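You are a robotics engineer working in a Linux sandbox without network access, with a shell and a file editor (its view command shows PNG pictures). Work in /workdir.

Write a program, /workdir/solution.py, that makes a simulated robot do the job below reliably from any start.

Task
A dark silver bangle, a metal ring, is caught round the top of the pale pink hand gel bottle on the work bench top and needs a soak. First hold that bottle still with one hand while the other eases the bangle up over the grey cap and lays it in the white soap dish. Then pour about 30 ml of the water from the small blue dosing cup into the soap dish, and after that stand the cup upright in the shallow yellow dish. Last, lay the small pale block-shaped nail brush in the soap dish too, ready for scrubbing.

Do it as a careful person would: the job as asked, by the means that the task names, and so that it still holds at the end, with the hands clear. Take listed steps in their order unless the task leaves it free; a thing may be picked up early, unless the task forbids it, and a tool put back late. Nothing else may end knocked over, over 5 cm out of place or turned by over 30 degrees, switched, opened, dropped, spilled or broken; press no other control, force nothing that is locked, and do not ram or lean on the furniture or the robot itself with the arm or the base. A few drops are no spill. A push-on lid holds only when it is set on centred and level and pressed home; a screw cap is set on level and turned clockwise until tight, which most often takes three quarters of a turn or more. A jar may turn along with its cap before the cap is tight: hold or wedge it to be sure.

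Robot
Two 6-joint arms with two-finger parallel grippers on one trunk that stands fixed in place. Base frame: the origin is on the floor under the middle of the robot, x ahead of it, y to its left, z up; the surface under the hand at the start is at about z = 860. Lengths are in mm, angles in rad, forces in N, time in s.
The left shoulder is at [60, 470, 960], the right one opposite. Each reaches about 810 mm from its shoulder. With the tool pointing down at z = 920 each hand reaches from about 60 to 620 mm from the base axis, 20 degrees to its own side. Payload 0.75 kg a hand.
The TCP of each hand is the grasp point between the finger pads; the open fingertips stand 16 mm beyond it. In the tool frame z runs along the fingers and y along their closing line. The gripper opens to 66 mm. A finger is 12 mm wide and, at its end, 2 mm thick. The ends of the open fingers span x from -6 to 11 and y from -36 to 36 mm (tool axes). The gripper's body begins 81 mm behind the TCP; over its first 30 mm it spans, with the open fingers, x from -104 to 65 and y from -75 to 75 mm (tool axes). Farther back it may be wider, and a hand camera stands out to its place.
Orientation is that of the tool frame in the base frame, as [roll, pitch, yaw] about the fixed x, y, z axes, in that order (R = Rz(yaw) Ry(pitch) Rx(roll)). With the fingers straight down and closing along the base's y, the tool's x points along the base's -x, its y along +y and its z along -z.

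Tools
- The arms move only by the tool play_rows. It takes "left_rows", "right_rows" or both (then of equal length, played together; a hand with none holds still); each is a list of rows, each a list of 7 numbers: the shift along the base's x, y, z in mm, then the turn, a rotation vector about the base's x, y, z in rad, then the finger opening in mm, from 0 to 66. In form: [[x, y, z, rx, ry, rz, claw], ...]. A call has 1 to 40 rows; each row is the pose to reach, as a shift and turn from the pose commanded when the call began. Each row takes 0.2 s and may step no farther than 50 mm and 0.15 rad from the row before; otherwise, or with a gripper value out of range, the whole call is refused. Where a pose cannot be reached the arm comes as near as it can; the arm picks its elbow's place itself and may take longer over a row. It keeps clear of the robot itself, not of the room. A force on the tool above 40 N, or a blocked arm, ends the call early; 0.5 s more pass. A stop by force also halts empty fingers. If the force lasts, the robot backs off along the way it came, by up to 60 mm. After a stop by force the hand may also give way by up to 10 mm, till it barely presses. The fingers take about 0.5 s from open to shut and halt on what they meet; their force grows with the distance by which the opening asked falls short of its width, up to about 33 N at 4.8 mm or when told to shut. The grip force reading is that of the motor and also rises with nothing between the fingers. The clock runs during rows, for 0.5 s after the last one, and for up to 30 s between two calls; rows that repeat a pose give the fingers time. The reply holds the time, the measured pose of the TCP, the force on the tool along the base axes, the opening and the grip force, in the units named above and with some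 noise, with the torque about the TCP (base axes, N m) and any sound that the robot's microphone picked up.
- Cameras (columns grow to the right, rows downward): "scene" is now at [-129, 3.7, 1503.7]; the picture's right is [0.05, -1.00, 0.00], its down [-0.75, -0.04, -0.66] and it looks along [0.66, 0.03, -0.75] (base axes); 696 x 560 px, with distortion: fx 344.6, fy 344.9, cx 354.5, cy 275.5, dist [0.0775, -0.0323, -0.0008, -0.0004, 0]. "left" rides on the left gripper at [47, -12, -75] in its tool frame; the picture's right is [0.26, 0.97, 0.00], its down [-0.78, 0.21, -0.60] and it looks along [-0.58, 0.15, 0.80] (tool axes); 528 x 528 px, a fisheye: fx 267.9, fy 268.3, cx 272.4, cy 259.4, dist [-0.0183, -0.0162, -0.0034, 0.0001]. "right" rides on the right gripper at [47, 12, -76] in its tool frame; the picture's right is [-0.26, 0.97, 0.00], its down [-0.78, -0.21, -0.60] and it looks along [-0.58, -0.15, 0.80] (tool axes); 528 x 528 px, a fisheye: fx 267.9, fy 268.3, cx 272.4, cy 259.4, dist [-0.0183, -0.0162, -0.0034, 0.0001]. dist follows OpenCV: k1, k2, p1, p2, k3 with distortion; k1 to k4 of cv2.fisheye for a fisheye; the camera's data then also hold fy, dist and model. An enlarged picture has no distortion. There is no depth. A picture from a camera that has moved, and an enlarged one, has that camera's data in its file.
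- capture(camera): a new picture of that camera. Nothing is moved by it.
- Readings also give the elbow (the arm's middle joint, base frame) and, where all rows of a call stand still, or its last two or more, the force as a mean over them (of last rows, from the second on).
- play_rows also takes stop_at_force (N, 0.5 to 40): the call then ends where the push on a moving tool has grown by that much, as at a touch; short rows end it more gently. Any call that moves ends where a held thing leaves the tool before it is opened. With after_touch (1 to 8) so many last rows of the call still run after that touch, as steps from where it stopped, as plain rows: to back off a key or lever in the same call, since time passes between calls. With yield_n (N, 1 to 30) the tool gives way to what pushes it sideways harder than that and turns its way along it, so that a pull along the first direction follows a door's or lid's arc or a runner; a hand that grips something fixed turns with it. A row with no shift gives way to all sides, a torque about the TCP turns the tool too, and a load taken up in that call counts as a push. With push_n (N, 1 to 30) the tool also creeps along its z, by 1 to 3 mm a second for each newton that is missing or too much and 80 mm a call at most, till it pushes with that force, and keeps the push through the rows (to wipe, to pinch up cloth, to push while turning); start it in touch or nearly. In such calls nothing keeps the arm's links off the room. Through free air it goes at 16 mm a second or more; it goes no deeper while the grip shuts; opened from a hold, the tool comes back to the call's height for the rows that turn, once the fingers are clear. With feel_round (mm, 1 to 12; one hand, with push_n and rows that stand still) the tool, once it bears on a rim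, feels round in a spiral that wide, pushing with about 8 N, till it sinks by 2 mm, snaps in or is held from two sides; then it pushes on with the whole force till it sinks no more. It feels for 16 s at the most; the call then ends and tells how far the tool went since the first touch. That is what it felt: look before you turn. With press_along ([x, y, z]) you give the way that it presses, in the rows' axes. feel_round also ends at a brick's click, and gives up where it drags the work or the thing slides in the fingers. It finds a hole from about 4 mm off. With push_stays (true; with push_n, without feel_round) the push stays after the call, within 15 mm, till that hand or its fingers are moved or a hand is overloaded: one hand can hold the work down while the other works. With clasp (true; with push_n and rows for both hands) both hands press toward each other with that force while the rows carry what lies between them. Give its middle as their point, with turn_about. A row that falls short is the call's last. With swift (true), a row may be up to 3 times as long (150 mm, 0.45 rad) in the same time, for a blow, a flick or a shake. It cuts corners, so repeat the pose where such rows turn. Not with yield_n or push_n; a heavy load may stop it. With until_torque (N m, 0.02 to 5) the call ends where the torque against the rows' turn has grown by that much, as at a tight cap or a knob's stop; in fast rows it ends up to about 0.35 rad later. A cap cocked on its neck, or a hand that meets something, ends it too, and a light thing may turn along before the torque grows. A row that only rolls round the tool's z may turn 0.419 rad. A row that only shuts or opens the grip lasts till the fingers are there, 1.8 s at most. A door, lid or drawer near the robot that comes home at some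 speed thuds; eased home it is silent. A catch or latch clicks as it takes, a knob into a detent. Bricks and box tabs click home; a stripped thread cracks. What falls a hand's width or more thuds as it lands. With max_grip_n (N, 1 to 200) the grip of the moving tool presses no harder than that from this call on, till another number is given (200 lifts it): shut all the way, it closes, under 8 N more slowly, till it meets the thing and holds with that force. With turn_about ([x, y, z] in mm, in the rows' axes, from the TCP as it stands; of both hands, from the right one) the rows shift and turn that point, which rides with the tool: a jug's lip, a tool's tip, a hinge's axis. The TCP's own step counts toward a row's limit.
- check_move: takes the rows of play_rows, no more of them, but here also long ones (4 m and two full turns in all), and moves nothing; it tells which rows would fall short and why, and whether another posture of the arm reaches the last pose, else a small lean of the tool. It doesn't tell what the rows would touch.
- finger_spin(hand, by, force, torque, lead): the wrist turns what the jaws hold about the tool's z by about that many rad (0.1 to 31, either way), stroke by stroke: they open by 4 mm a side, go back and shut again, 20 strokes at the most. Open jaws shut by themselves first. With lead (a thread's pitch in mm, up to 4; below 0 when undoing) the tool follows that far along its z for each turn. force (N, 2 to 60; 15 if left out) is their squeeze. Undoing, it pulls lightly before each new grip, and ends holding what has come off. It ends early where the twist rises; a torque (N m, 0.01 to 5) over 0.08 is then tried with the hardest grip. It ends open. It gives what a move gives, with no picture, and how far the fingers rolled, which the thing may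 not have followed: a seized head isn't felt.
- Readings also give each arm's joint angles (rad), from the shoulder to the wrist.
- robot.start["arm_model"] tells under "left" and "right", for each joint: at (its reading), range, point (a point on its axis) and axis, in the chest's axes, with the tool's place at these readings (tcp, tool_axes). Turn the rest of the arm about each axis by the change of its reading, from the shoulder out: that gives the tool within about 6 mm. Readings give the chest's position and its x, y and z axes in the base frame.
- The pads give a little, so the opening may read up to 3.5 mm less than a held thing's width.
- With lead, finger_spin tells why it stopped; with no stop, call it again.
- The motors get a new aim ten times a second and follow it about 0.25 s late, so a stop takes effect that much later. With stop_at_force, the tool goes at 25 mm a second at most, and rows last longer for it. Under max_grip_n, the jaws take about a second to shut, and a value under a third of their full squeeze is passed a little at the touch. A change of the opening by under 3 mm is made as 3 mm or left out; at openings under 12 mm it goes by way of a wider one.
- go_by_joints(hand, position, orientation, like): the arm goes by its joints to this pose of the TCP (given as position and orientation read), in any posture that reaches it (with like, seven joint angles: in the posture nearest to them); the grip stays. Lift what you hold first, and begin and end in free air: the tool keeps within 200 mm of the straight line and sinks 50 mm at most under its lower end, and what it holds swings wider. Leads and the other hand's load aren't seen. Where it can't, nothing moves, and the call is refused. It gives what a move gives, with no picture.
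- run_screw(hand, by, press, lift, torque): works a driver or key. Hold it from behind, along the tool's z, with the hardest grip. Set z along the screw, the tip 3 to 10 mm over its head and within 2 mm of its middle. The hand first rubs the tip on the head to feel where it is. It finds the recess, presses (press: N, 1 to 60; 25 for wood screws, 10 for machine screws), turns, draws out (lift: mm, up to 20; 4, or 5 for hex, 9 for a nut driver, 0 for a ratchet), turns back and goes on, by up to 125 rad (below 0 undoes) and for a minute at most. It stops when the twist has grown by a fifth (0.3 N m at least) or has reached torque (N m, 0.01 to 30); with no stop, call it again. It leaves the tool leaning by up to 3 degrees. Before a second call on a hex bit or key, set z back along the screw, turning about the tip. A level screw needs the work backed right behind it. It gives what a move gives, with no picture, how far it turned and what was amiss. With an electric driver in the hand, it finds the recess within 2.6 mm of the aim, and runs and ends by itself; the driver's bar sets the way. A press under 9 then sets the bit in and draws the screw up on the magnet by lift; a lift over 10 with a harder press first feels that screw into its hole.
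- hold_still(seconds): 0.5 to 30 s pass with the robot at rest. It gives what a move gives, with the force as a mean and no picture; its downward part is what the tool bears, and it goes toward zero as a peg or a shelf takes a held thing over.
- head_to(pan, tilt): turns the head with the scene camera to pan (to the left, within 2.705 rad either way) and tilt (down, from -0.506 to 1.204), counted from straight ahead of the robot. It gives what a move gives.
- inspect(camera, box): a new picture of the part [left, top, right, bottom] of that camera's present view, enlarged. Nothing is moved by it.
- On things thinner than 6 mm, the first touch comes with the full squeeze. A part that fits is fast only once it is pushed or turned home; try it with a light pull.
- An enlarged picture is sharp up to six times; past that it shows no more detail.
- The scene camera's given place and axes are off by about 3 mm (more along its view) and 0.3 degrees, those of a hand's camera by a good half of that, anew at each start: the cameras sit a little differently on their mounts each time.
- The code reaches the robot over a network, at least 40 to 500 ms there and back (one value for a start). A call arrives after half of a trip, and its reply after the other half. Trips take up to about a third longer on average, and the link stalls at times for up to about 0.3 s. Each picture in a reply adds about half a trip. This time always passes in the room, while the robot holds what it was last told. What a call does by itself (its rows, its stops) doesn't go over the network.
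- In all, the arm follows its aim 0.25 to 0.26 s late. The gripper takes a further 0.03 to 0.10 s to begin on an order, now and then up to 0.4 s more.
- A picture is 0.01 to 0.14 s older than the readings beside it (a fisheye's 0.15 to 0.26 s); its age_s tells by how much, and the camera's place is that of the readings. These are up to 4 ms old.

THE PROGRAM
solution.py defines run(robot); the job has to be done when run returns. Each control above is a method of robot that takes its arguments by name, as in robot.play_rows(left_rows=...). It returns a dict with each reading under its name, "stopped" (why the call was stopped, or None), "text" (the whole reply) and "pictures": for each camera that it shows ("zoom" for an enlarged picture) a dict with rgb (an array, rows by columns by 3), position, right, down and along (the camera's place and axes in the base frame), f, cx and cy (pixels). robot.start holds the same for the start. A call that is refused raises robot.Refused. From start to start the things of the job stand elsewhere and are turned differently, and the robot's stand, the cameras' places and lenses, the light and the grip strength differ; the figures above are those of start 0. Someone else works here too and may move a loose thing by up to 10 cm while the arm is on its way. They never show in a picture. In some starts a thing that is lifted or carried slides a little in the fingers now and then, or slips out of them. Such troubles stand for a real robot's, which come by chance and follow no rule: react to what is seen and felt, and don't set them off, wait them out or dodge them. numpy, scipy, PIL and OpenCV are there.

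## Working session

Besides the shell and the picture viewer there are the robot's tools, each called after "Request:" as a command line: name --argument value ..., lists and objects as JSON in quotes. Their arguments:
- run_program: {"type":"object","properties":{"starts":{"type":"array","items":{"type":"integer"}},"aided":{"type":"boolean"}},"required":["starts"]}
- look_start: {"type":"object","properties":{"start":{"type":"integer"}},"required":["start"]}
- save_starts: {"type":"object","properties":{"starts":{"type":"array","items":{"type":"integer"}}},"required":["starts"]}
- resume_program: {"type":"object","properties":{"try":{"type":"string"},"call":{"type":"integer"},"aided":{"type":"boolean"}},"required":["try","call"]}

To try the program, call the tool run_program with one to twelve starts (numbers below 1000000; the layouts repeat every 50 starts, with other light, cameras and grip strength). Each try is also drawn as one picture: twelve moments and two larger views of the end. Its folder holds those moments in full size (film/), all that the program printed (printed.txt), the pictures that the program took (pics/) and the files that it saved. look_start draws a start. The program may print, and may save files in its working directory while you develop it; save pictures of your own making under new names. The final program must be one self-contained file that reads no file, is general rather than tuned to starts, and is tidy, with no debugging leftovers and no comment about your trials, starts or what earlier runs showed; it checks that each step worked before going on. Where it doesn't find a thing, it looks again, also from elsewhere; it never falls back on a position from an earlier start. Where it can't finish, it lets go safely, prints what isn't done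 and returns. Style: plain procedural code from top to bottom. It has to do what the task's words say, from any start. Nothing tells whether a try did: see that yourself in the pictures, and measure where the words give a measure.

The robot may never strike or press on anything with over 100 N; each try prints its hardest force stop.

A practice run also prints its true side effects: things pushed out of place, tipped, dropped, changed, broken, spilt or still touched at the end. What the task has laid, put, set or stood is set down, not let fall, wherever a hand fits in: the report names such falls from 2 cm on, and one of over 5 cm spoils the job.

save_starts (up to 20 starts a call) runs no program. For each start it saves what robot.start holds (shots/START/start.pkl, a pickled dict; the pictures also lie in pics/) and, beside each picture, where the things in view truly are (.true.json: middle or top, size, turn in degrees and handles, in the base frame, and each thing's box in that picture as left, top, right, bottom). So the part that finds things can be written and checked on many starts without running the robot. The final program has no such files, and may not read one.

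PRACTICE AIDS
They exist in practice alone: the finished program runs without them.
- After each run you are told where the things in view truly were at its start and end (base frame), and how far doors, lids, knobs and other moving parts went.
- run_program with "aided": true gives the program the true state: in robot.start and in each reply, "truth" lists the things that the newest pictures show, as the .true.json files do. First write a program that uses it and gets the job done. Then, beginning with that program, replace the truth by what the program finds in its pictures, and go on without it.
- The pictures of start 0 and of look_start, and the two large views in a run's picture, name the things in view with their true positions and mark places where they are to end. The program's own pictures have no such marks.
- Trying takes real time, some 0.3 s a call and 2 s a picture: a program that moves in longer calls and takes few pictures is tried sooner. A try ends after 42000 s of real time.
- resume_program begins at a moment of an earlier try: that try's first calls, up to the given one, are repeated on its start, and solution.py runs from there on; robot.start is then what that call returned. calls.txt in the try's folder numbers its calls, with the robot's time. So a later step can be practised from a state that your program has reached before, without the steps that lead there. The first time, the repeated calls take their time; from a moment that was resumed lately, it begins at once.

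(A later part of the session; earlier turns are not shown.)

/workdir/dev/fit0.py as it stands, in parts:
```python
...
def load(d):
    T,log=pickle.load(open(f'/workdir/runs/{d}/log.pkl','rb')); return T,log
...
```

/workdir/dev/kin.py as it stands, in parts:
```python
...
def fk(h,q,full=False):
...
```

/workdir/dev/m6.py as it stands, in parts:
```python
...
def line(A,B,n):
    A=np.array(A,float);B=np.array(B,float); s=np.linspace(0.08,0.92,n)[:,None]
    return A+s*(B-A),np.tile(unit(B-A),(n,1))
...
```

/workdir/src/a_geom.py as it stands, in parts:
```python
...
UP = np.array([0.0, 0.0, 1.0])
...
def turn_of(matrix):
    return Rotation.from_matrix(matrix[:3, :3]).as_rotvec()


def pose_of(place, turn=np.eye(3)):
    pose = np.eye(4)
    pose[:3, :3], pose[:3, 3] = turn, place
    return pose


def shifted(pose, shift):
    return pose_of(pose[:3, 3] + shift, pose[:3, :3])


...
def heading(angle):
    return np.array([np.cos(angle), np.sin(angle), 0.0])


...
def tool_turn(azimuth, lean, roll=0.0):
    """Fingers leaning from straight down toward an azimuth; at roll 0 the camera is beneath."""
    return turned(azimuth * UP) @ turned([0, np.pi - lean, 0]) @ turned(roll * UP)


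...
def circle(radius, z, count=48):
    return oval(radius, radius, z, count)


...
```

```bash
cd /workdir && cat src/b_see.py && cat dev/lib.py && cat dev/explore3.py
```

```text
# ---------------------------------------------------------------- pictures

def view_of(picture):
    """A picture with its camera's pose and, for each pixel, how well it has each colour."""
    view = dict(picture)
    axes = Rotation.from_matrix(np.stack([picture[k] for k in ("right", "down", "along")], 1))
    view["pose"] = pose_of(picture["position"], axes.as_matrix())
    view["smooth"] = cv2.GaussianBlur(picture["rgb"].astype(np.float32), (0, 0), 0.8)
    red, green, blue = cv2.split(np.log(view["smooth"] + 6))
    warm, gold = red - green, green - blue
    wood = (abs(warm - 0.2) < 0.17) & (abs(gold - 0.39) < 0.17) & (green > 4.3)
    if wood.mean() > 0.05:
        warm = warm + np.clip(0.2 - np.median(warm[wood]), -0.1, 0.1)
        gold = gold + np.clip(0.38 - np.median(gold[wood]), -0.1, 0.1)
    light = green - (np.median(green[wood]) if wood.mean() > 0.05 else 5.2)
    lit = ramp(light, -1.0, -0.7)
    pale = ramp(gold, 0.28, 0.16) * ramp(warm + gold, -0.27, -0.15) * lit
    neutral = pale * ramp(warm, 0.17, 0.1)
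    view["colour"] = {
        "blue": ramp(warm + gold, -0.08, -0.28) * ramp(light, -1.6, -1.2),
        "yellow": ramp(gold, 0.52, 0.7) * ramp(warm, 0.32, 0.22) * lit,
        "pale": pale,
        "pink": ramp(gold, 0.17, 0.08) * ramp(warm, 0.07, 0.15) * lit,
        "grey": neutral,
        "white": neutral * ramp(light, -0.35, -0.1),
        "dark": ramp(light, -0.45, -0.85),
    }
    view["black"] = (light < -0.85) & (warm + gold > -0.2)
    view["hidden"] = np.zeros(wood.shape, np.uint8)
    return view


def ramp(values, zero, one):
    return np.clip((values - zero) / (one - zero), 0, 1).astype(np.float32)


def project(view, points):
    x, y, z = ((np.atleast_2d(points) - view["pose"][:3, 3]) @ view["pose"][:3, :3]).T
    k = view.get("dist")
    if view.get("model") == "fisheye":
        radius = np.hypot(x, y) + 1e-9
        angle = np.minimum(np.arctan2(radius, z), 1.45)
        scale = angle * np.polyval([k[3], k[2], k[1], k[0], 1], angle ** 2) / radius
        x, y = x * scale, y * scale
    else:
        x, y = x / np.maximum(z, 1), y / np.maximum(z, 1)
        if k is not None:
            r2 = np.minimum(x * x + y * y, 2.5)
            scale = np.polyval([k[4], k[1], k[0], 1], r2)
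            x, y = (x * scale + 2 * k[2] * x * y + k[3] * (r2 + 2 * x * x),
                    y * scale + 2 * k[3] * x * y + k[2] * (r2 + 2 * y * y))
    return np.stack([view["f"] * x + view["cx"], view.get("fy", view["f"]) * y + view["cy"]], 1)


def sampled(image, pixels, outside=0):
    pixels = np.clip(pixels, -9999, 9999).astype(np.float32)
    return cv2.remap(image, pixels[..., 0], pixels[..., 1], cv2.INTER_LINEAR,
                     borderValue=(outside,) * 3)


def hide(view, points):
    """Leave out the part of a view that a convex solid covers."""
    pixels = np.clip(project(view, points), -9999, 9999).astype(np.int32)
    cv2.fillConvexPoly(view["hidden"], cv2.convexHull(pixels), 1)


# ---------------------------------------------------------------- finding things by colour

def patch(points, hole=None):
    """A flat convex patch, with or without a hole, as height and polygons."""
    return points[0, 2], [points[:, :2]] + ([] if hole is None else [hole[:, :2]])


PATCHES = {
    "bottle": [("grey", 0.3, patch(circle(12, BOTTLE_HEIGHT))),
               ("grey", -0.2, patch(circle(29, BOTTLE_HEIGHT), circle(22, 0))),
               ("pale", 0.4, patch(circle(24, 40))),
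               ("pale", -0.3, patch(circle(56, 30), circle(46, 0))),
               ("pink", 0.4, patch(circle(27, 25))),
               ("pink", 0.3, patch(circle(20, 70)))],
    "cup": [("blue", 0.6, patch(circle(25, CUP_HEIGHT), circle(17, 0))),
            ("blue", 0.5, patch(circle(19, 20))),
            ("blue", -1.0, patch(circle(56, 30), circle(44, 0)))],
    "soap dish": [("white", 1.0, patch(oval(55, 43, SOAP_HEIGHT), oval(36, 26, 0))),
                  ("white", -1.0, patch(oval(70, 58, SOAP_HEIGHT), oval(60, 48, 0)))],
    "yellow dish": [("yellow", 1.0, patch(rounded_box(118, 88, 26, YELLOW_HEIGHT),
                                          rounded_box(90, 60, 15, 0))),
                    ("yellow", -1.0, patch(rounded_box(144, 114, 36, YELLOW_HEIGHT),
                                           rounded_box(124, 94, 28, 0)))],
    "brush": [("white", 1.0, patch(rounded_box(42, 16, 1, BRUSH_HEIGHT))),
              ("pale", -1.5, patch(rounded_box(66, 40, 8, BRUSH_HEIGHT),
                                   rounded_box(52, 26, 3, 0)))],
    "bangle": [("dark", 1.3, patch(circle(33, 0), circle(27, 0))),
               ("dark", -0.6, patch(circle(22, 0), circle(14, 0))),
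               ("dark", -0.9, patch(circle(46, 0), circle(39, 0)))],
}
OBLONG = ("soap dish", "yellow dish", "brush")


def candidates(view, name, area, level=BENCH, cell=2.0):
    """The places in an area that look most like the thing, as (likeness, pose), best first."""
    margin = 76
    xs = np.arange(area[0] - margin, area[1] + margin, cell)
    ys = np.arange(area[2] - margin, area[3] + margin, cell)
    grid = np.stack([*np.meshgrid(xs, ys), np.full((len(ys), len(xs)), level)], -1)
    layers = [sampled(view["colour"][colour],
                      project(view, grid.reshape(-1, 3) + z * UP).reshape(len(ys), len(xs), 2))
              for colour, _, (z, _) in PATCHES[name]]
    yaws = np.radians(np.arange(0, 180, 10) if name in OBLONG else [0])
    half = int(margin / cell)
    scores = np.zeros((len(yaws), len(ys), len(xs)), np.float32)
    for score, yaw in zip(scores, yaws):
        for layer, (_, weight, (_, polygons)) in zip(layers, PATCHES[name]):
            kernel = np.zeros((2 * half + 1, 2 * half + 1), np.float32)
            corners = [(p @ turned(yaw * UP)[:2, :2].T / cell + half) * 16 for p in polygons]
            cv2.fillPoly(kernel, [c.astype(np.int32) for c in corners], 1.0, shift=4)
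            score += weight * cv2.filter2D(layer, -1, kernel / kernel.sum())
    best = np.pad(scores.max(0)[half:-half, half:-half], half, constant_values=-1)
    found = []
    for _ in range(3):
        row, column = np.unravel_index(best.argmax(), best.shape)
        yaw = yaws[scores[:, row, column].argmax()]
        found.append((float(best[row, column]), pose_of(grid[row, column], turned(yaw * UP))))
        cv2.circle(best, (int(column), int(row)), int(30 / cell), -1, -1)
    return found


# ---------------------------------------------------------------- outlines
# An outline is a list of (points, tangents, colour). The colour, where one is named, lies on
# the side to the right of the tangent as the picture shows it.

def hull_outline(points, eye, colour, count=60):
    axis = unit(points.mean(0) - eye)
    across = unit(np.cross(axis, [0.31, 0.53, 0.79]))
    flat = (points - eye) @ np.stack([across, np.cross(axis, across)], 1)
    flat *= 1000 / np.maximum((points - eye) @ axis, 1)[:, None]
    order = cv2.convexHull(flat.astype(np.float32), returnPoints=False).ravel()
    order = np.r_[order, order[0]]
    run = np.r_[0, np.cumsum(np.linalg.norm(np.diff(flat[order], axis=0), axis=1))]
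    at = (np.arange(count) + 0.5) / count * run[-1]
    edge = np.searchsorted(run, at) - 1
    start, end = points[order[edge]], points[order[edge + 1]]
    share = (at - run[edge]) / (run[edge + 1] - run[edge])
    return start + share[:, None] * (end - start), unit(end - start), colour


def line_outline(start, end, colour, count):
    share = np.linspace(0.1, 0.9, count)[:, None]
    return start + share * (end - start), np.tile(unit(end - start), (count, 1)), colour


def part(curve, keep):
    return curve[0][keep], curve[1][keep], curve[2]


def ring_outline(eye):
    centres = circle(RING_RADIUS, 0, 56)
    along = unit(np.cross(UP, centres))
    toward = eye - centres
    toward -= along * np.sum(toward * along, 1, keepdims=True)
    sine = np.minimum(RING_TUBE / np.linalg.norm(toward, axis=1, keepdims=True), 0.9)
    aside = np.cross(along, unit(toward)) * np.sqrt(1 - sine ** 2)
    return [(centres + RING_TUBE * (unit(toward) * sine + side * aside), -side * along, "dark")
            for side in (1, -1)]


def outline(name, eye):
    """The edges that a thing shows to an eye, in the thing's own frame."""
    if name == "bangle":
        return ring_outline(eye)
    if name == "bottle":
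        cap = np.vstack([circle(CAP_RADIUS, 120.5), circle(CAP_RADIUS, BOTTLE_HEIGHT - 0.3)])
        body = hull_outline(np.vstack([circle(BOTTLE_RADIUS, 4), circle(BOTTLE_RADIUS, 80)]),
                            eye, None, 70)
        return [hull_outline(cap, eye, None, 50), part(body, abs(body[0][:, 2] - 42) < 37)]
    if name == "cup":
        rim = circle(CUP_RIM_RADIUS, CUP_HEIGHT)
        solid = np.vstack([rim, circle(cup_radius(3), 3), circle(CUP_FOOT_RADIUS - 2, 0.3)])
        curves = [hull_outline(solid, eye, "blue", 90)]
        if eye[2] > CUP_HEIGHT + 10:
            curves.append(hull_outline(circle(CUP_RIM_RADIUS - CUP_WALL, CUP_HEIGHT), eye, None))
        return curves
    if name == "soap dish":
        outer = hull_outline(oval(*SOAP_AXES, SOAP_HEIGHT), eye, "grey", 100)
        inner = hull_outline(oval(*np.subtract(SOAP_AXES, SOAP_WALL), SOAP_HEIGHT), eye, None, 80)
        outward = [np.sum(unit(np.cross(c[1], -UP))[:, :2] * unit(eye - c[0])[:, :2], 1)
                   for c in (outer, inner)]
        return [part(outer, outward[0] < 0.12), part(inner, outward[1] > 0.12)]
    if name == "yellow dish":
        solid = np.vstack([rounded_box(119.5, 89.5, 26, z) for z in (17.5, YELLOW_HEIGHT)])
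        return [hull_outline(solid, eye, "yellow", 100)]
    if name == "brush":
        solid = np.vstack([rounded_box(44, 18, 0.3, z) for z in (10.5, BRUSH_HEIGHT)])
        return [hull_outline(solid, eye, "grey", 70)]
    curves = []
    for side in (-1, 1):
        tip, middle, root = (finger_corners(side, OPEN, back) for back in (0, 25, 45))
        for start, end, count in ((root[0], tip[0], 20), (tip[0], tip[2], 10),
                                  (tip[3], middle[3], 14)):
            curves.append(line_outline(*(start, end)[::-side], "dark", count))
    return curves


# ---------------------------------------------------------------- aligning outlines with edges

def edges_near(view, points, tangents, colour, reach, by_colour):
    """For outline points: the distance in mm to the edge beside each, the change of that
    distance with a shift of the point, the edge's strength and whether the point is in sight."""
    pixels = project(view, points)
    along = unit(project(view, points + 0.1 * tangents) - pixels)
    normal = np.stack([along[:, 1], -along[:, 0]], 1)
    slope = np.stack([np.sum((project(view, points + step) - pixels) * normal, 1)
                      for step in 0.1 * np.eye(3)], 1) / 0.1
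    scale = np.linalg.norm(slope, axis=1) + 1e-9
    reach = float(np.clip(reach * np.median(scale), 1.5, 60))
    offsets = np.arange(-np.ceil(reach) - 3, np.ceil(reach) + 3.1, 0.5)
    lines = pixels[:, None] + normal[:, None] * offsets[None, :, None]
    shade = sampled(view["smooth"], lines)
    strength = np.zeros(lines.shape[:2])
    strength[:, 1:-1] = np.linalg.norm(shade[:, 2:] - shade[:, :-2], axis=2)
    strength = strength / (strength + 6)
    if colour:
        share = sampled(view["colour"][colour], lines)
        fall = np.zeros_like(strength)
        fall[:, 5:-5] = np.clip(share[:, :-10] - share[:, 10:], 0, 1)
        strength *= cv2.blur(fall, (3, 1)) if by_colour else 0.5 + 0.5 * (fall.max(1)[:, None])
    rows = np.arange(len(points))
    peak = (strength[:, 1:-1] >= strength[:, :-2]) & (strength[:, 1:-1] >= strength[:, 2:])
    nearness = np.exp(-0.5 * (offsets / reach) ** 2) * (abs(offsets) <= reach)
    merit = strength[:, 1:-1] * peak * nearness[1:-1]
    best = merit.argmax(1) + 1
    before, top, after = (strength[rows, best + k] for k in (-1, 0, 1))
    offset = offsets[best] + 0.25 * np.clip((after - before) / (2 * top - before - after + 1e-9),
                                            -1, 1)
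    beside = lines[:, abs(offsets) <= 3]
    blocked = view["hidden"] if colour == "dark" else view["hidden"] | view["black"]
    in_sight = sampled(blocked, beside, 1).max(1) == 0
    weight = top * (merit.max(1) > 0) * in_sight
    return offset / scale, slope / scale[:, None], weight, in_sight, 1 / scale


def align(views, things, pivot, spread, reach):
    """The rigid motion that lays the outlines of things, given as (name, pose), on the edges
    in the views. spread tells how far it is likely to shift along and turn about the base axes
    at the pivot. Also returns the share of the outline that is matched and that is in sight."""
    spread = np.maximum(spread, 1e-5)
    state, motion = np.zeros(6), np.eye(4)
    steps = 9
    for step, radius in enumerate(np.geomspace(reach, 0.7, steps)):
        found = []
        for view, (name, pose) in itertools.product(views, things):
            pose = motion @ pose
            for points, tangents, colour in outline(name, carried(inverse(pose),
                                                                  view["pose"][:3, 3])):
                if len(points):
                    points = carried(pose, points)
                    found.append((points, *edges_near(view, points, tangents @ pose[:3, :3].T,
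                                                      colour, radius, radius > 1.2)))
        points, miss, slope, weight, in_sight, pixel = map(np.concatenate, zip(*found))
        jacobian = np.hstack([slope, np.cross(points - pivot - state[:3], slope)])
        noise = np.maximum(0.25 * radius, np.maximum(0.25, 0.5 * pixel))
        change = np.zeros(6)
        for _ in range(4):
            left = (miss - jacobian @ change) / noise
            trust = weight ** 2 / (1 + left ** 2) / noise ** 2 * (radius > 1.2 and 2 or 0.5)
            change = np.linalg.solve((jacobian.T * trust) @ jacobian + np.diag(spread ** -2.0),
                                     jacobian.T @ (trust * miss) - state / spread ** 2)
        state += change
        motion = shifted(turned_about(pivot, state[3:]), state[:3])
    matched = (weight > 0.25) & (abs(miss - jacobian @ change) < np.maximum(0.5, 0.8 * pixel))
    return motion, matched.sum() / max(in_sight.sum(), 1), in_sight.mean()


import glob, pickle, json, sys, time
for f in sorted(glob.glob('/workdir/src/[a-y]_*.py')): exec(compile(open(f).read(),f,'exec'),globals())
np.set_printoptions(suppress=True,linewidth=200,precision=2)
NAMES={'bottle':'hand gel bottle','cup':'dosing cup','soap dish':'soap dish','yellow dish':'coin dish','brush':'nail brush','bangle':'silver bangle'}
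def truth_poses(things):
    T={t['name']:t for t in things if 'centre' in t}; o={}
    for n,m in NAMES.items():
        if m in T:
            c=T[m]['centre']; o[n]=pose_of([c[0],c[1],c[2]+0.5 if n=='bangle' else T[m]['foot_top_z'][0]],turned(np.radians(T[m]['yaw'])*UP))
    return o
def shot(i):
    s=pickle.load(open(f'/workdir/shots/{i}/start.pkl','rb'))
    th=[t for c in('scene','left','right') for t in json.load(open(f'/workdir/shots/{i}/pics/000_{c}.true.json'))['things']]
    return s,truth_poses(th),th
def overlay(view,things,scale=1,crop=None):
    im=view['rgb'][:,:,::-1].copy(); im[view['hidden']>0]=im[view['hidden']>0]//2+np.uint8([0,40,0])
    im=cv2.resize(im,None,fx=scale,fy=scale,interpolation=cv2.INTER_CUBIC)
    for n,pose in things:
        for P,T,c in outline(n,carried(inverse(pose),view['pose'][:3,3])):
            for u,v in (project(view,carried(pose,P)) if len(P) else []):
                if abs(u)<5000 and abs(v)<5000: cv2.circle(im,(int(((u+.5)*scale-.5)*16),int(((v+.5)*scale-.5)*16)),18,(0,0,255) if c else (0,200,0),-1,cv2.LINE_AA,4)
    return im
def tile(ims,cols,W,out='/workdir/view/a.png'):
    ims=[cv2.resize(i,(W,int(i.shape[0]*W/i.shape[1])),interpolation=cv2.INTER_AREA) for i in ims]; H=max(i.shape[0] for i in ims)
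    ims=[np.pad(i,((0,H-i.shape[0]),(0,0),(0,0))) for i in ims]
    while len(ims)%cols: ims.append(0*ims[0])
    cv2.imwrite(out,np.vstack([np.hstack(ims[r:r+cols]) for r in range(0,len(ims),cols)]))
def pz(r): return list(r['pictures'].values())[0]
import pickle
def read_pose(r,h): return pose_of(r[h+'_position'],Rotation.from_euler('xyz',r[h+'_orientation']).as_matrix())
def run(robot):
    st=robot.start; aim={h:read_pose(st,h) for h in('left','right')}; log=[]; last=[st]
    T={t['name']:t for t in st['truth'] if 'centre' in t}
    def go(h,pose,claw=66,step=35):
        d=pose[:3,3]-aim[h][:3,3]; rv=turn_of(pose[:3,:3]@aim[h][:3,:3].T)
        n=int(max(1,np.ceil(np.linalg.norm(d)/step),np.ceil(np.linalg.norm(rv)/0.12)))
        r=robot.play_rows(**{h+'_rows':[[*map(float,d*k/n),*map(float,rv*k/n),claw] for k in range(1,n+1)]})
        aim[h]=pose; last[0]=r
        if r['stopped']: print('STOP',r['stopped'])
        return r
    def note(tag,h,want):
        r=last[0]; p=read_pose(r,h)
        print(tag,h,'lag',(p[:3,3]-aim[h][:3,3]).round(1),'err',(p[:3,3]-want[:3,3]).round(1),np.degrees(turn_of(p[:3,:3]@want[:3,:3].T)).round(1),r[h+'_joint angles'],r[h+'_contact_force'])
    def settle(tag,h,want,n=3):
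        go(h,want); note(tag,h,want)
        for k in range(n):
            p=read_pose(last[0],h)
            go(h,pose_of(aim[h][:3,3]+want[:3,3]-p[:3,3],want[:3,:3]@p[:3,:3].T@aim[h][:3,:3])); note('   ',h,want)
    def snap(tag,h):
        log.append((tag,h,last[0],robot.capture(camera=h)))
    for h,s in(('left',1),('right',-1)):
        go(h,pose_of([300,s*480,1150],tool_turn(0,0)))
    robot.head_to(pan=0.05,tilt=0.85)
    r=robot.capture(camera='scene'); sc=view_of(r['pictures']['scene']); log.append(('scene',None,last[0],r))
    T.update({t['name']:t for t in r['truth'] if 'centre' in t})
    for n in ['hand gel bottle','soap dish','dosing cup','coin dish','nail brush']:
        u,v=project(sc,T[n]['centre'])[0]
        log.append((n,None,last[0],robot.inspect(camera='scene',box=[int(u-50),int(v-40),int(u+50),int(v+40)])))
    b,c,s,y=[np.array([*T[n]['centre'][:2],BENCH]) for n in('hand gel bottle','dosing cup','soap dish','coin dish')]
    L=np.array([60,470,0]); Rr=np.array([60,-470,0])
    R=tool_turn(np.radians(72),np.radians(64)); g=pose_of(b+55*UP,R)
    go('right',shifted(g,-70*R[:,2]+170*UP)); go('right',shifted(g,-70*R[:,2]+100*UP)); snap('bview','right')
    settle('bpre','right',shifted(g,-60*R[:,2])); snap('bpre','right')
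    az=bearing(b-L)+0.15; R=tool_turn(az,np.radians(58),-np.pi/2); g=pose_of(b+95*UP-30*heading(az)-11*R[:,2],R)
    go('left',shifted(g,-60*R[:,2]+120*UP)); go('left',shifted(g,-70*R[:,2]+40*UP)); snap('rview','left')
    settle('rpre','left',shifted(g,-25*R[:,2])); snap('rpre','left')
    go('left',shifted(g,-70*R[:,2]+60*UP))
    az=bearing(s-L); R=tool_turn(az,np.radians(33),-np.pi/2)
    settle('lay','left',pose_of(s+90*UP-40*heading(az),R),1); snap('lay','left')
    go('left',pose_of(s+200*UP-80*heading(az),R))
    az=bearing(c-L)-0.3; R=tool_turn(az,np.radians(48)); g=pose_of(c+40*UP,R)
    go('left',shifted(g,-50*R[:,2]+150*UP)); go('left',shifted(g,-50*R[:,2]+60*UP)); snap('cview','left')
    settle('cpre','left',shifted(g,-50*R[:,2]),2); snap('cpre','left')
    go('left',shifted(g,-50*R[:,2]+100*UP))
    az=bearing(s-L)+0.3
    for roll in(0,0.9,1.6):
        go('left',pose_of(s+120*UP,tool_turn(az,np.radians(52),roll))); note('pour','left',aim['left']); snap('pour','left')
    pickle.dump((st,T,log),open('log.pkl','wb'))
```

```bash
cd /workdir && ls runs; cat runs/007_start1/printed.txt; cat dev/kin.py; cat dev/base.py | head -80; python -c "
import pickle
s=pickle.load(open('shots/0/start.pkl','rb'))
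print(s.keys()); import pprint; pprint.pprint(s['arm_model']['left'])
"
```

```text
004_start0
005_start0
006_start0
006_start4
007_start1
007_start11
007_start13
007_start2
bpre right lag [-1.1 -5.2  5.7] err [-1.1 -5.2  5.7] [0.4 0.4 1.1] [0.248, 0.297, 0.0, 1.986, 1.536, 0.883, -2.135] [3.0, -0.2, 5.5]
    right lag [-1.4 -5.   5.2] err [-0.2  0.2 -0.5] [0.2 0.2 0.2] [0.267, 0.309, 0.0, 1.991, 1.571, 0.855, -2.161] [2.8, -0.8, 5.4]
    right lag [-1.1 -3.9  3. ] err [ 0.3  1.1 -2.2] [-0.2  0.1 -0.2] [0.271, 0.309, 0.0, 1.993, 1.576, 0.841, -2.164] [1.1, -1.6, 3.7]
    right lag [-1.  -2.8  0.5] err [ 0.1  1.1 -2.5] [-0.2  0.2 -0.2] [0.272, 0.309, 0.0, 1.995, 1.576, 0.841, -2.164] [3.2, 3.2, 2.4]
rpre left lag [-4.7  4.2 -4.9] err [-4.7  4.2 -4.9] [0.9 0.  0.7] [1.038, 0.679, 0.0, 1.157, -0.581, 0.375, 2.239] [-9.3, 17.3, 1.8]
    left lag [-3.3  2.9 -4.9] err [ 1.3 -1.3  0. ] [ 0.1 -0.2 -0.1] [1.028, 0.698, 0.0, 1.114, -0.518, 0.37, 2.168] [-10.9, 18.6, 0.3]
    left lag [-1.5  1.1 -4.7] err [ 1.8 -1.7  0.1] [-0.1 -0.1 -0. ] [1.028, 0.702, 0.0, 1.11, -0.52, 0.37, 2.173] [0.2, -1.4, 4.4]
    left lag [ -0.4   1.4 -11. ] err [ 1.   0.3 -6.3] [0.3 0.2 0.1] [1.028, 0.702, 0.0, 1.127, -0.532, 0.363, 2.189] [6.7, -11.8, 0.9]
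lay left lag [-2.1 -1.6 -8. ] err [-2.1 -1.6 -8. ] [ 0.6 -0.2  0.1] [0.817, 0.468, 0.0, 1.412, -0.019, 0.693, 1.59] [8.5, -10.0, 0.3]
    left lag [ -3.7   1.7 -18.2] err [ -1.7   3.3 -10.2] [1.1 0.8 0.2] [0.808, 0.468, 0.0, 1.412, -0.005, 0.71, 1.574] [-1.9, 0.1, -7.3]
cpre left lag [-2.4  1.6  7.3] err [-2.4  1.6  7.3] [-0.7  0.1 -1.5] [0.372, 0.033, 0.0, 2.201, 1.255, 0.408, -1.587] [1.4, -0.3, 4.6]
    left lag [-2.1  3.1  6.1] err [ 0.2  1.6 -1.3] [-0.2  0.6  0.5] [0.384, 0.054, 0.0, 2.203, 1.276, 0.37, -1.581] [-0.7, 1.7, 6.0]
    left lag [-1.5  3.2  4.6] err [ 0.6  0.1 -1.5] [-0.1  0.1  0.3] [0.389, 0.056, 0.0, 2.203, 1.292, 0.36, -1.602] [1.2, 1.8, 2.7]
pour left lag [-3.   3.8 -3.1] err [-3.   3.8 -3.1] [-0.2  0.8 -0.6] [0.901, 0.461, 0.0, 1.45, -0.693, 0.463, 0.888] [-9.5, 13.5, -0.4]
pour left lag [-3.   2.1 -2.5] err [-3.   2.1 -2.5] [ 0.1  1.5 -0.8] [0.899, 0.468, 0.0, 1.431, -0.649, 0.482, -0.054] [-8.2, 10.8, -0.9]
pour left lag [-2.3  3.4 -2.1] err [-2.3  3.4 -2.1] [ 0.7  2.  -0.2] [0.899, 0.471, 0.0, 1.419, -0.634, 0.504, -0.766] [-11.2, 14.3, -1.6]
import numpy as np, pickle
from scipy.spatial.transform import Rotation as Rot
from base import *
S=pickle.load(open('/workdir/shots/0/start.pkl','rb'))
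M=S['arm_model']; CH=np.array([0,0,960.])
J=[0,1,3,4,5,6]
def fk(h,q,full=False):
    m=M[h]; R=np.eye(3); t=np.zeros(3); pts=[];axs=[]
    for j in J:
        a=R@unit(m['axis'][j]); p=R@np.array(m['point'][j])+t
        pts.append(p+CH); axs.append(a)
        Rj=Rot.from_rotvec(a*(q[j]-m['at'][j])).as_matrix()
        R,t=Rj@R,Rj@(t-p)+p
    P=R@np.array(m['tcp'])+t+CH; RR=R@np.array(m['tool_axes']).T
    return (P,RR,np.array(pts),np.array(axs)) if full else (P,RR)
def ik(h,P,R,q0=None):
    m=M[h]; q=np.array(m['at'] if q0 is None else q0,float); lo,hi=np.array(m['range']).T
    for it in range(150):
        p,r,pts,axs=fk(h,q,True)
        e=np.r_[P-p,200*Rot.from_matrix(R@r.T).as_rotvec()]
        if np.linalg.norm(e)<0.05: break
        Jm=np.vstack([np.cross(axs,p-pts).T,200*axs.T])
        dq=Jm.T@np.linalg.solve(Jm@Jm.T+25*np.eye(6),e); dq*=min(1,0.3/np.abs(dq).max())
        q[J]+=dq; q=np.clip(q,lo,hi)
    return q,np.linalg.norm(e)
if __name__=='__main__':
    for h in M:
        p=np.array(M[h]['point']); print([round(np.linalg.norm(p[i]-p[j]),1) for i,j in((1,3),(3,5),(5,6))],np.linalg.norm(p[5]-M[h]['tcp']))
    print(fk('left',[0.901, 0.302, 0.0, 1.237, -0.017, 1.641, 2.466]))
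    for B in [(490,-200),(490,-150),(440,-200),(440,-150),(390,-100)]:
        d=np.array(B)-[60,470]; az=np.arctan2(d[1],d[0]); u=np.array([np.cos(az),np.sin(az),0])
        for lean in (30,45,55,60,70,80):
            R=tool_rot(az,np.radians(lean),np.pi/2)
            P=np.r_[B,955]-32*u-9*R[:,2]
            o=[ik('left',P+[0,0,dz],R) for dz in(0,55)]
            print(B,lean,[(np.round(q[J],2).tolist(),round(e,1)) for q,e in o])
import numpy as np, cv2, pickle, json
from scipy.spatial.transform import Rotation as Rot

def rot_of(rpy): return Rot.from_euler('xyz', rpy).as_matrix()
def unit(v): v=np.asarray(v,float); return v/np.linalg.norm(v)
def project(pic, P):
    P=np.atleast_2d(np.asarray(P,float))-np.asarray(pic['position'])
    X,Y,Z=P@np.asarray(pic['right']),P@np.asarray(pic['down']),P@np.asarray(pic['along'])
    fy=pic.get('fy',pic['f']); d=pic.get('dist')
    if pic.get('model')=='fisheye':
        r=np.hypot(X,Y)+1e-9; t=np.arctan2(r,Z); td=t*(1+d[0]*t**2+d[1]*t**4+d[2]*t**6+d[3]*t**8)
        x,y=X/r*td,Y/r*td
    else:
        x,y=X/Z,Y/Z
        if d is not None:
            r2=x*x+y*y; k=1+d[0]*r2+d[1]*r2**2+d[4]*r2**3
            x,y=x*k+2*d[2]*x*y+d[3]*(r2+2*x*x), y*k+d[2]*(r2+2*y*y)+2*d[3]*x*y
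    return np.stack([pic['f']*x+pic['cx'],fy*y+pic['cy']],-1)
def tool_rot(az, tilt, roll=0.0):
    """fingers lean by tilt from straight down toward azimuth az; camera underneath/behind for roll 0"""
    R0=np.diag([-1.,1.,-1.])
    return (Rot.from_euler('z',az)*Rot.from_euler('y',-tilt)).as_matrix()@R0@Rot.from_euler('z',roll).as_matrix()
class Arms:
    def __init__(s,robot):
        s.r=robot; s.last=robot.start
        s.cmd={h:[np.array(s.last[h+'_position']),rot_of(s.last[h+'_orientation']),66.0] for h in('left','right')}
    def go(s,left=None,right=None,step=40,turn=0.13,**kw):
        T={h:t for h,t in(('left',left),('right',right)) if t is not None}
        n=1
        D={}
        for h,(p,R,w) in T.items():
            p0,R0,w0=s.cmd[h]
            p=p0 if p is None else np.array(p,float); R=R0 if R is None else R; w=w0 if w is None else w
            rv=Rot.from_matrix(R@R0.T).as_rotvec(); D[h]=(p-p0,rv,w,p,R)
            n=max(n,int(np.ceil(np.linalg.norm(p-p0)/step)),int(np.ceil(np.linalg.norm(rv)/turn)))
        done=0
        while done<n:
            m=min(38,n-done)
            a={h+'_rows':[[*(d[0]*k/n),*(d[1]*k/n),d[2]] for k in list(range(1,m+1))+[m]] for h,d in D.items()}
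            a={k:[[float(x) for x in r] for r in v] for k,v in a.items()}
            s.last=s.r.play_rows(**a,**kw); done+=m
            if s.last['stopped']: print('STOP',s.last['stopped']); break
        for h,d in D.items(): s.cmd[h]=[d[3],d[4],d[2]]
        return s.last
def zoom(robot,scene,P,half=58):
    u,v=project(scene,P)[0]
    return robot.inspect(camera='scene',box=[int(u-half),int(v-half*560/696),int(u+half),int(v+half*560/696)])
dict_keys(['stopped', 'text', 'time', 'left_position', 'left_orientation', 'left_contact_force', 'left_wrist_torque', 'left_width', 'left_grip_force', 'left_joint angles', 'left_elbow', 'right_position', 'right_orientation', 'right_contact_force', 'right_wrist_torque', 'right_width', 'right_grip_force', 'right_joint angles', 'right_elbow', 'chest position', 'chest axes', 'head pan, tilt', 'pictures', 'arm_model'])
{'at': [0.87336, 0.13648, 0.0, 1.22138, -0.00035, 1.79437, 0.87284],
 'axis': [[0.0, 0.0, -1.0],
          [0.7665, 0.6423, 0.0],
          [0.0, 0.0, 0.0],
          [0.7665, 0.6423, 0.0],
          [-0.6278, 0.7491, -0.2114],
          [0.7664, 0.6423, 0.0003],
          [0.0066, -0.0083, 0.9999]],
 'point': [[60.0, 470.0, -48.0],
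           [60.0, 470.0, 0.0],
           [60.0, 470.0, 0.0],
           [124.1, 393.5, 289.1],
           [249.7, 243.7, 331.4],
           [312.4, 168.8, 352.5],
           [311.7, 169.6, 247.8]],
 'range': [[-3.05433, 3.05433],
           [-1.81514, 1.22173],
           [0.0, 0.0],
           [0.03491, 3.10669],
           [-3.05433, 3.05433],
           [-1.8326, 2.19911],
           [-3.05433, 3.05433]],
 'slides': [False, False, False, False, False, False, False],
 'tcp': [311.2, 170.4, 152.8],
 'tool_axes': [[-1.0, -0.0005, 0.0058],
               [-0.0004, 1.0, 0.0084],
               [-0.0058, 0.0083, -0.9999]]}
```

View /workdir/start0/pics/000_scene.png

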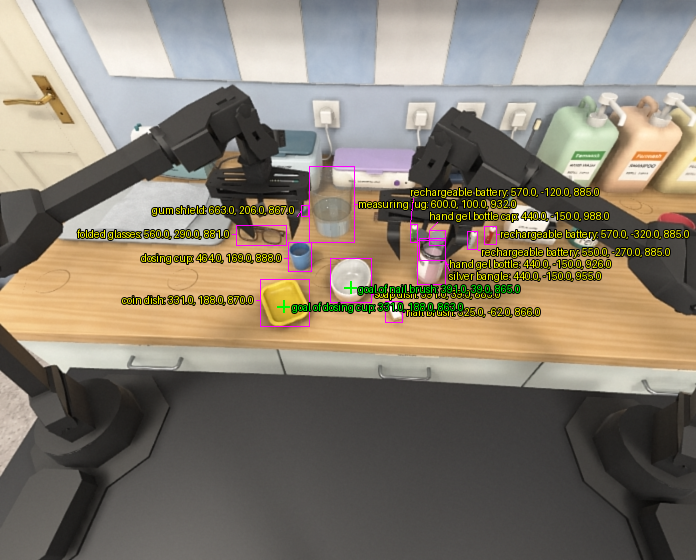

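```bash
cd /workdir && cat > dev/explore4.py <<'EOF'
import pickle
def read_pose(r,h): return pose_of(r[h+'_position'],Rotation.from_euler('xyz',r[h+'_orientation']).as_matrix())
def run(robot):
    st=robot.start; aim={h:read_pose(st,h) for h in('left','right')}; log=[]
    def go(tag,poses,step=35,extra=0):
        D={h:(p[:3,3]-aim[h][:3,3],turn_of(p[:3,:3]@aim[h][:3,:3].T)) for h,p in poses.items()}
        n=int(max(1,*[max(np.ceil(np.linalg.norm(d)/step),np.ceil(np.linalg.norm(rv)/0.12)) for d,rv in D.values()]))
        r=robot.play_rows(**{h+'_rows':[[*map(float,d*k/n),*map(float,rv*k/n),66] for k in list(range(1,n+1))+[n]*extra] for h,(d,rv) in D.items()})
        aim.update(poses)
        if r['stopped']: print('STOP',r['stopped'])
        log.append((tag,dict(aim),{k:v for k,v in r.items() if k not in('pictures','truth')}))
    def still(tag,s):
        r=robot.hold_still(seconds=s); log.append((tag,dict(aim),{k:v for k,v in r.items() if k not in('pictures','truth')}))
    go('park',{h:pose_of([300,s*480,1150],tool_turn(0,0)) for h,s in(('left',1),('right',-1))})
    az=-0.9
    P={'left':pose_of([400,-60,1080],tool_turn(az,np.radians(58),-np.pi/2)),'right':pose_of([420,-330,1060],tool_turn(np.radians(72),np.radians(64)))}
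    go('to',P); still('still',1); still('still',3); still('still',10)
    wave=np.r_[np.arange(3,22,3),np.arange(18,-22,-3),np.arange(-18,1,3)]
    for tag,d in(('z',UP),('rad',heading(az)),('lat',heading(az+np.pi/2))):
        for s in wave: go(tag,{h:shifted(p,s*d) for h,p in P.items()})
        still('still',3)
    for k in range(3): go('same',P)
    for s in (0.5,1,1.5,1,0.5,0): go('tiny',{h:shifted(p,s*UP) for h,p in P.items()})
    pickle.dump((st['arm_model'],log),open('log.pkl','wb'))
    print(log[5][2]['text'])
EOF
cat src/a_geom.py dev/explore4.py > solution.py
```

```text
(no output)
```

Request:
run_program --starts '[0]'

```text
start 0: the program ran to its end; ended at 127 s after 101 calls; force stops 0; side effects: none; picture: runs/008_start0/film.png
truly, at the start (base frame, mm): hand gel bottle middle [440.0, -150.0, 926.0], turned 90.0 degrees; silver bangle middle [440.0, -150.0, 955.0], turned 90.0 degrees; soap dish top [391.0, 39.0, 865.0], turned -10.0 degrees; dosing cup middle [464.0, 169.0, 888.0], turned -3.0 degrees; soap dish middle [391.0, 39.0, 883.0], turned -10.0 degrees; coin dish top [331.0, 188.0, 863.0], turned -151.0 degrees; nail brush middle [325.0, -62.0, 866.0], turned -158.0 degrees; hand gel bottle cap middle [440.0, -150.0, 988.0], turned 90.0 degrees; coin dish middle [331.0, 188.0, 870.0], turned -151.0 degrees; measuring jug middle [600.0, 100.0, 932.0], turned -170.0 degrees; folded glasses middle [560.0, 290.0, 881.0], turned -98.0 degrees; rechargeable battery middle [570.0, -120.0, 885.0], turned 90.0 degrees; rechargeable battery middle [570.0, -220.0, 885.0], turned 90.0 degrees; rechargeable battery middle [550.0, -270.0, 885.0], turned 90.0 degrees; gum shield middle [663.0, 206.0, 867.0], turned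 110.0 degrees; rechargeable battery middle [570.0, -320.0, 885.0], turned 90.0 degrees
truly, at the end (base frame, mm): hand gel bottle middle [440.0, -150.0, 926.0], turned 90.0 degrees; silver bangle middle [440.0, -150.0, 955.0], turned 90.0 degrees; soap dish top [391.0, 39.0, 865.0], turned -10.0 degrees; dosing cup middle [464.0, 169.0, 888.0], turned -3.0 degrees; soap dish middle [391.0, 39.0, 883.0], turned -10.0 degrees; coin dish top [331.0, 188.0, 863.0], turned -151.0 degrees; nail brush middle [325.0, -62.0, 866.0], turned -158.0 degrees; hand gel bottle cap middle [440.0, -150.0, 988.0], turned 90.0 degrees; rechargeable battery middle [550.0, -270.0, 885.0], turned 90.0 degrees; rechargeable battery middle [570.0, -320.0, 885.0], turned 90.0 degrees; alarm test button middle [603.0, -412.0, 937.0], slid to -0.0 (shut 0.0, open 3.0); rechargeable battery middle [570.0, -220.0, 885.0], turned 90.0 degrees; carbon monoxide alarm middle [602.0, -430.0, 899.0], turned -100.0 degrees; rechargeable battery middle [570.0, -120.0, 885.0], turned 90.0 degrees; rechargeable battery middle [550.0, -170.0, 885.0], turned 90.0 degrees; alarm battery cover middle [657.0, -488.0, 965.0], turned to 165.0 degrees (shut 0.0, open 165.0)
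truly, parts that move: alarm test button slides from 0 (shut) to 3 (open) mm: -0 at the start, -0 to -0 on the way, -0 at the end; alarm battery cover turns from 0 (shut) to 165 (open) degrees: 165 at the start, 165 to 165 on the way, 165 at the end
time: 24.4
left_position: [399.9, -58.3, 1075.7]
left_orientation: [-2.14, 0.011, -2.457]
left_contact_force: [-7.9, 12.2, -4.6]
left_wrist_torque: [-0.27, -0.22, -0.07]
left_width: 66.0
left_grip_force: 0.0
left_joint angles: [1.042, 0.368, 0.0, 1.319, -0.3, 0.475, 1.915]
left_elbow: [142.1, 328.9, 1217.8]
right_position: [418.5, -333.6, 1064.7]
right_orientation: [3.093, 1.119, -1.916]
right_contact_force: [-7.8, 0.6, -2.5]
right_wrist_torque: [-0.05, -0.03, -0.09]
right_width: 66.0
right_grip_force: 0.0
right_joint angles: [-0.115, -0.096, 0.0, 2.051, 1.197, 1.257, -1.833]
right_elbow: [90.0, -474.1, 1263.9]
left joints allow a turn about the tool's z of: [4.887, -1.047]
right joints allow a turn about the tool's z of: [4.887, -1.222]
chest position: [0.0, -0.1, 960.1]
chest axes: [[1.0, 0.0, 0.0], [0.0, 1.0, 0.0], [0.0, 0.0, 1.0]]
head pan, tilt: [0.049, 0.852]
```

```bash
cd /workdir && cat > dev/sysid.py <<'EOF'
import sys; sys.path.insert(0,'dev')
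from lib import *
import kin
import matplotlib; matplotlib.use('Agg'); import matplotlib.pyplot as plt
M,log=pickle.load(open('runs/008_start0/log.pkl','rb'))
def read_pose(r,h): return pose_of(r[h+'_position'],Rotation.from_euler('xyz',r[h+'_orientation']).as_matrix())
fig,ax=plt.subplots(7,2,figsize=(18,16))
for c,h in enumerate(('left','right')):
    Q=[];C=[];E=[]
    for tag,aim,r in log[1:]:
        q=np.array(r[h+'_joint angles']); p,R,pts,axs=kin.fk(h,q,True); rp=read_pose(r,h)
        J=np.vstack([np.cross(axs,p-pts).T,axs.T])
        e=np.r_[aim[h][:3,3]-rp[:3,3],turn_of(aim[h][:3,:3]@rp[:3,:3].T)]
        Q.append(q[kin.J]); C.append(q[kin.J]+np.linalg.solve(J,e)); E.append(-e[:3])
    Q,C,E=map(np.array,(Q,C,E))
    print(h,p-rp[:3,3])
    for j in range(6):
        ax[j,c].plot(1000*(Q[:,j]-C[0,j]),'.-'); ax[j,c].plot(1000*(C[:,j]-C[0,j]),'-'); ax[j,c].grid(); ax[j,c].set_ylabel(f'q{kin.J[j]+1}')
    ax[6,c].plot(E,'.-'); ax[6,c].grid()
plt.tight_layout(); plt.savefig('view/a.png',dpi=80)
EOF
python dev/sysid.py
```

```text
Traceback (most recent call last):
  File "/workdir/dev/sysid.py", line 4, in <module>
    import matplotlib; matplotlib.use('Agg'); import matplotlib.pyplot as plt
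    ^^^^^^^^^^^^^^^^^
ModuleNotFoundError: No module named 'matplotlib'
```

View /workdir/view/a.png

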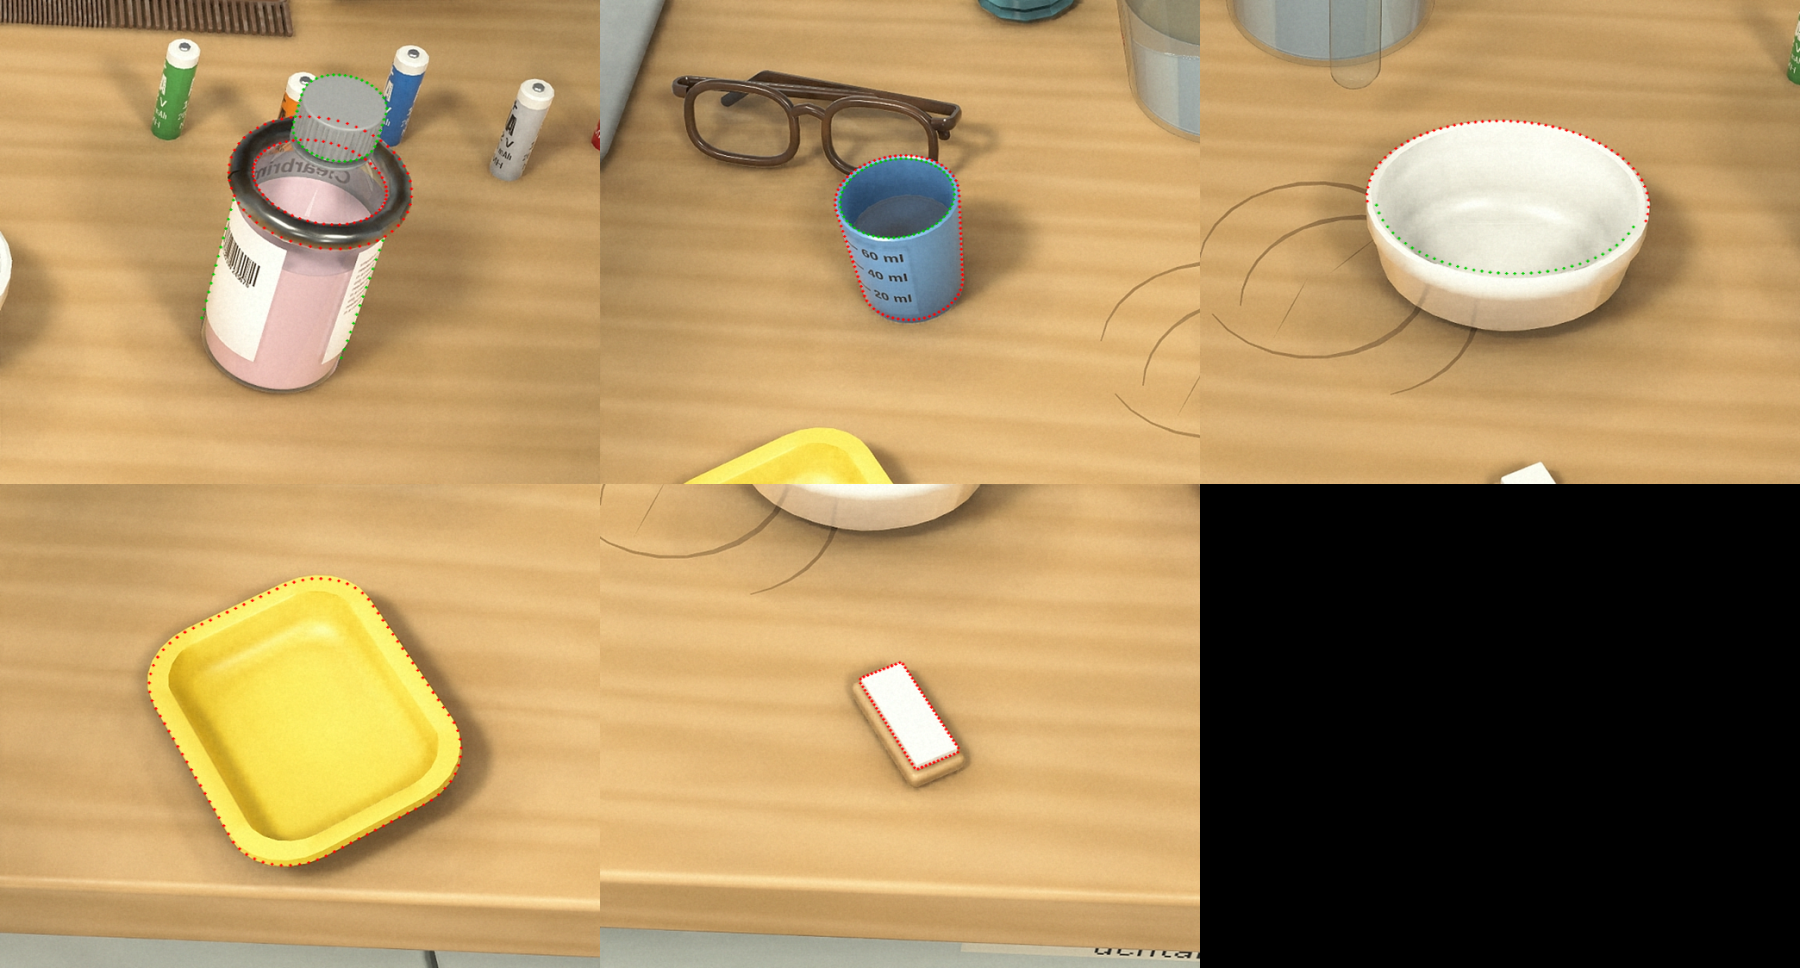

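```bash
cd /workdir && cat >> dev/lib.py <<'EOF'
COL=[(200,0,0),(0,0,220),(0,150,0),(150,0,150),(0,150,200),(90,90,90)]
def plot(series,title='',W=800,H=190,xs=None,dots=True):
    im=np.full((H,W,3),255,np.uint8); a=np.concatenate([np.ravel(s) for s in series]); lo,hi=np.nanmin(a),np.nanmax(a); hi+=1e-9
    X=[np.arange(len(s)) for s in series] if xs is None else xs; x0,x1=min(np.min(x) for x in X),max(np.max(x) for x in X)+1e-9
    st=10**np.floor(np.log10((hi-lo)/2)); st*=1 if (hi-lo)/st<7 else 2 if (hi-lo)/st<14 else 5
    Y=lambda v:H-12-(v-lo)/(hi-lo)*(H-24)
    for g in np.arange(np.ceil(lo/st),hi/st)*st:
        cv2.line(im,(40,int(Y(g))),(W,int(Y(g))),(220,220,220)); cv2.putText(im,'%g'%round(g,4),(0,int(Y(g))+4),0,.35,(0,0,0))
    for k,(s,x) in enumerate(zip(series,X)):
        P=np.stack([40+(np.array(x)-x0)/(x1-x0)*(W-45),Y(np.array(s))],1); P=P[np.isfinite(P).all(1)].astype(np.int32)
        cv2.polylines(im,[P],False,COL[k%6],1,cv2.LINE_AA)
        if dots:
            for p in P: cv2.circle(im,tuple(map(int,p)),2,COL[k%6],-1)
    cv2.putText(im,title+'  x %g..%g'%(round(x0,2),round(x1,2)),(45,12),0,.45,(0,0,0)); return im
def read_pose(r,h): return pose_of(r[h+'_position'],Rotation.from_euler('xyz',r[h+'_orientation']).as_matrix())
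EOF
cat > dev/sysid.py <<'EOF'
import sys; sys.path.insert(0,'dev')
from lib import *
import kin
M,log=pickle.load(open('runs/008_start0/log.pkl','rb'))
ims=[[],[]]
for c,h in enumerate(('left','right')):
    Q=[];C=[];E=[]
    for tag,aim,r in log[1:]:
        q=np.array(r[h+'_joint angles']); p,R,pts,axs=kin.fk(h,q,True); rp=read_pose(r,h)
        J=np.vstack([np.cross(axs,p-pts).T,axs.T])
        e=np.r_[aim[h][:3,3]-rp[:3,3],turn_of(aim[h][:3,:3]@rp[:3,:3].T)]
        Q.append(q[kin.J]); C.append(q[kin.J]+np.linalg.solve(J,e)); E.append(-e[:3])
    Q,C,E=map(np.array,(Q,C,E))
    print(h,p-rp[:3,3])
    for j in range(6): ims[c].append(plot([1000*(Q[:,j]-C[0,j]),1000*(C[:,j]-C[0,j])],f'{h} q{kin.J[j]+1} blue read, red cmd'))
    ims[c].append(plot(E.T,'lag xyz'))
cv2.imwrite('view/a.png',np.hstack([np.vstack(i) for i in ims]))
EOF
python dev/sysid.py
```

```text
left [-0.01  0.41  0.23]
right [-0.14 -0.36 -0.21]
```

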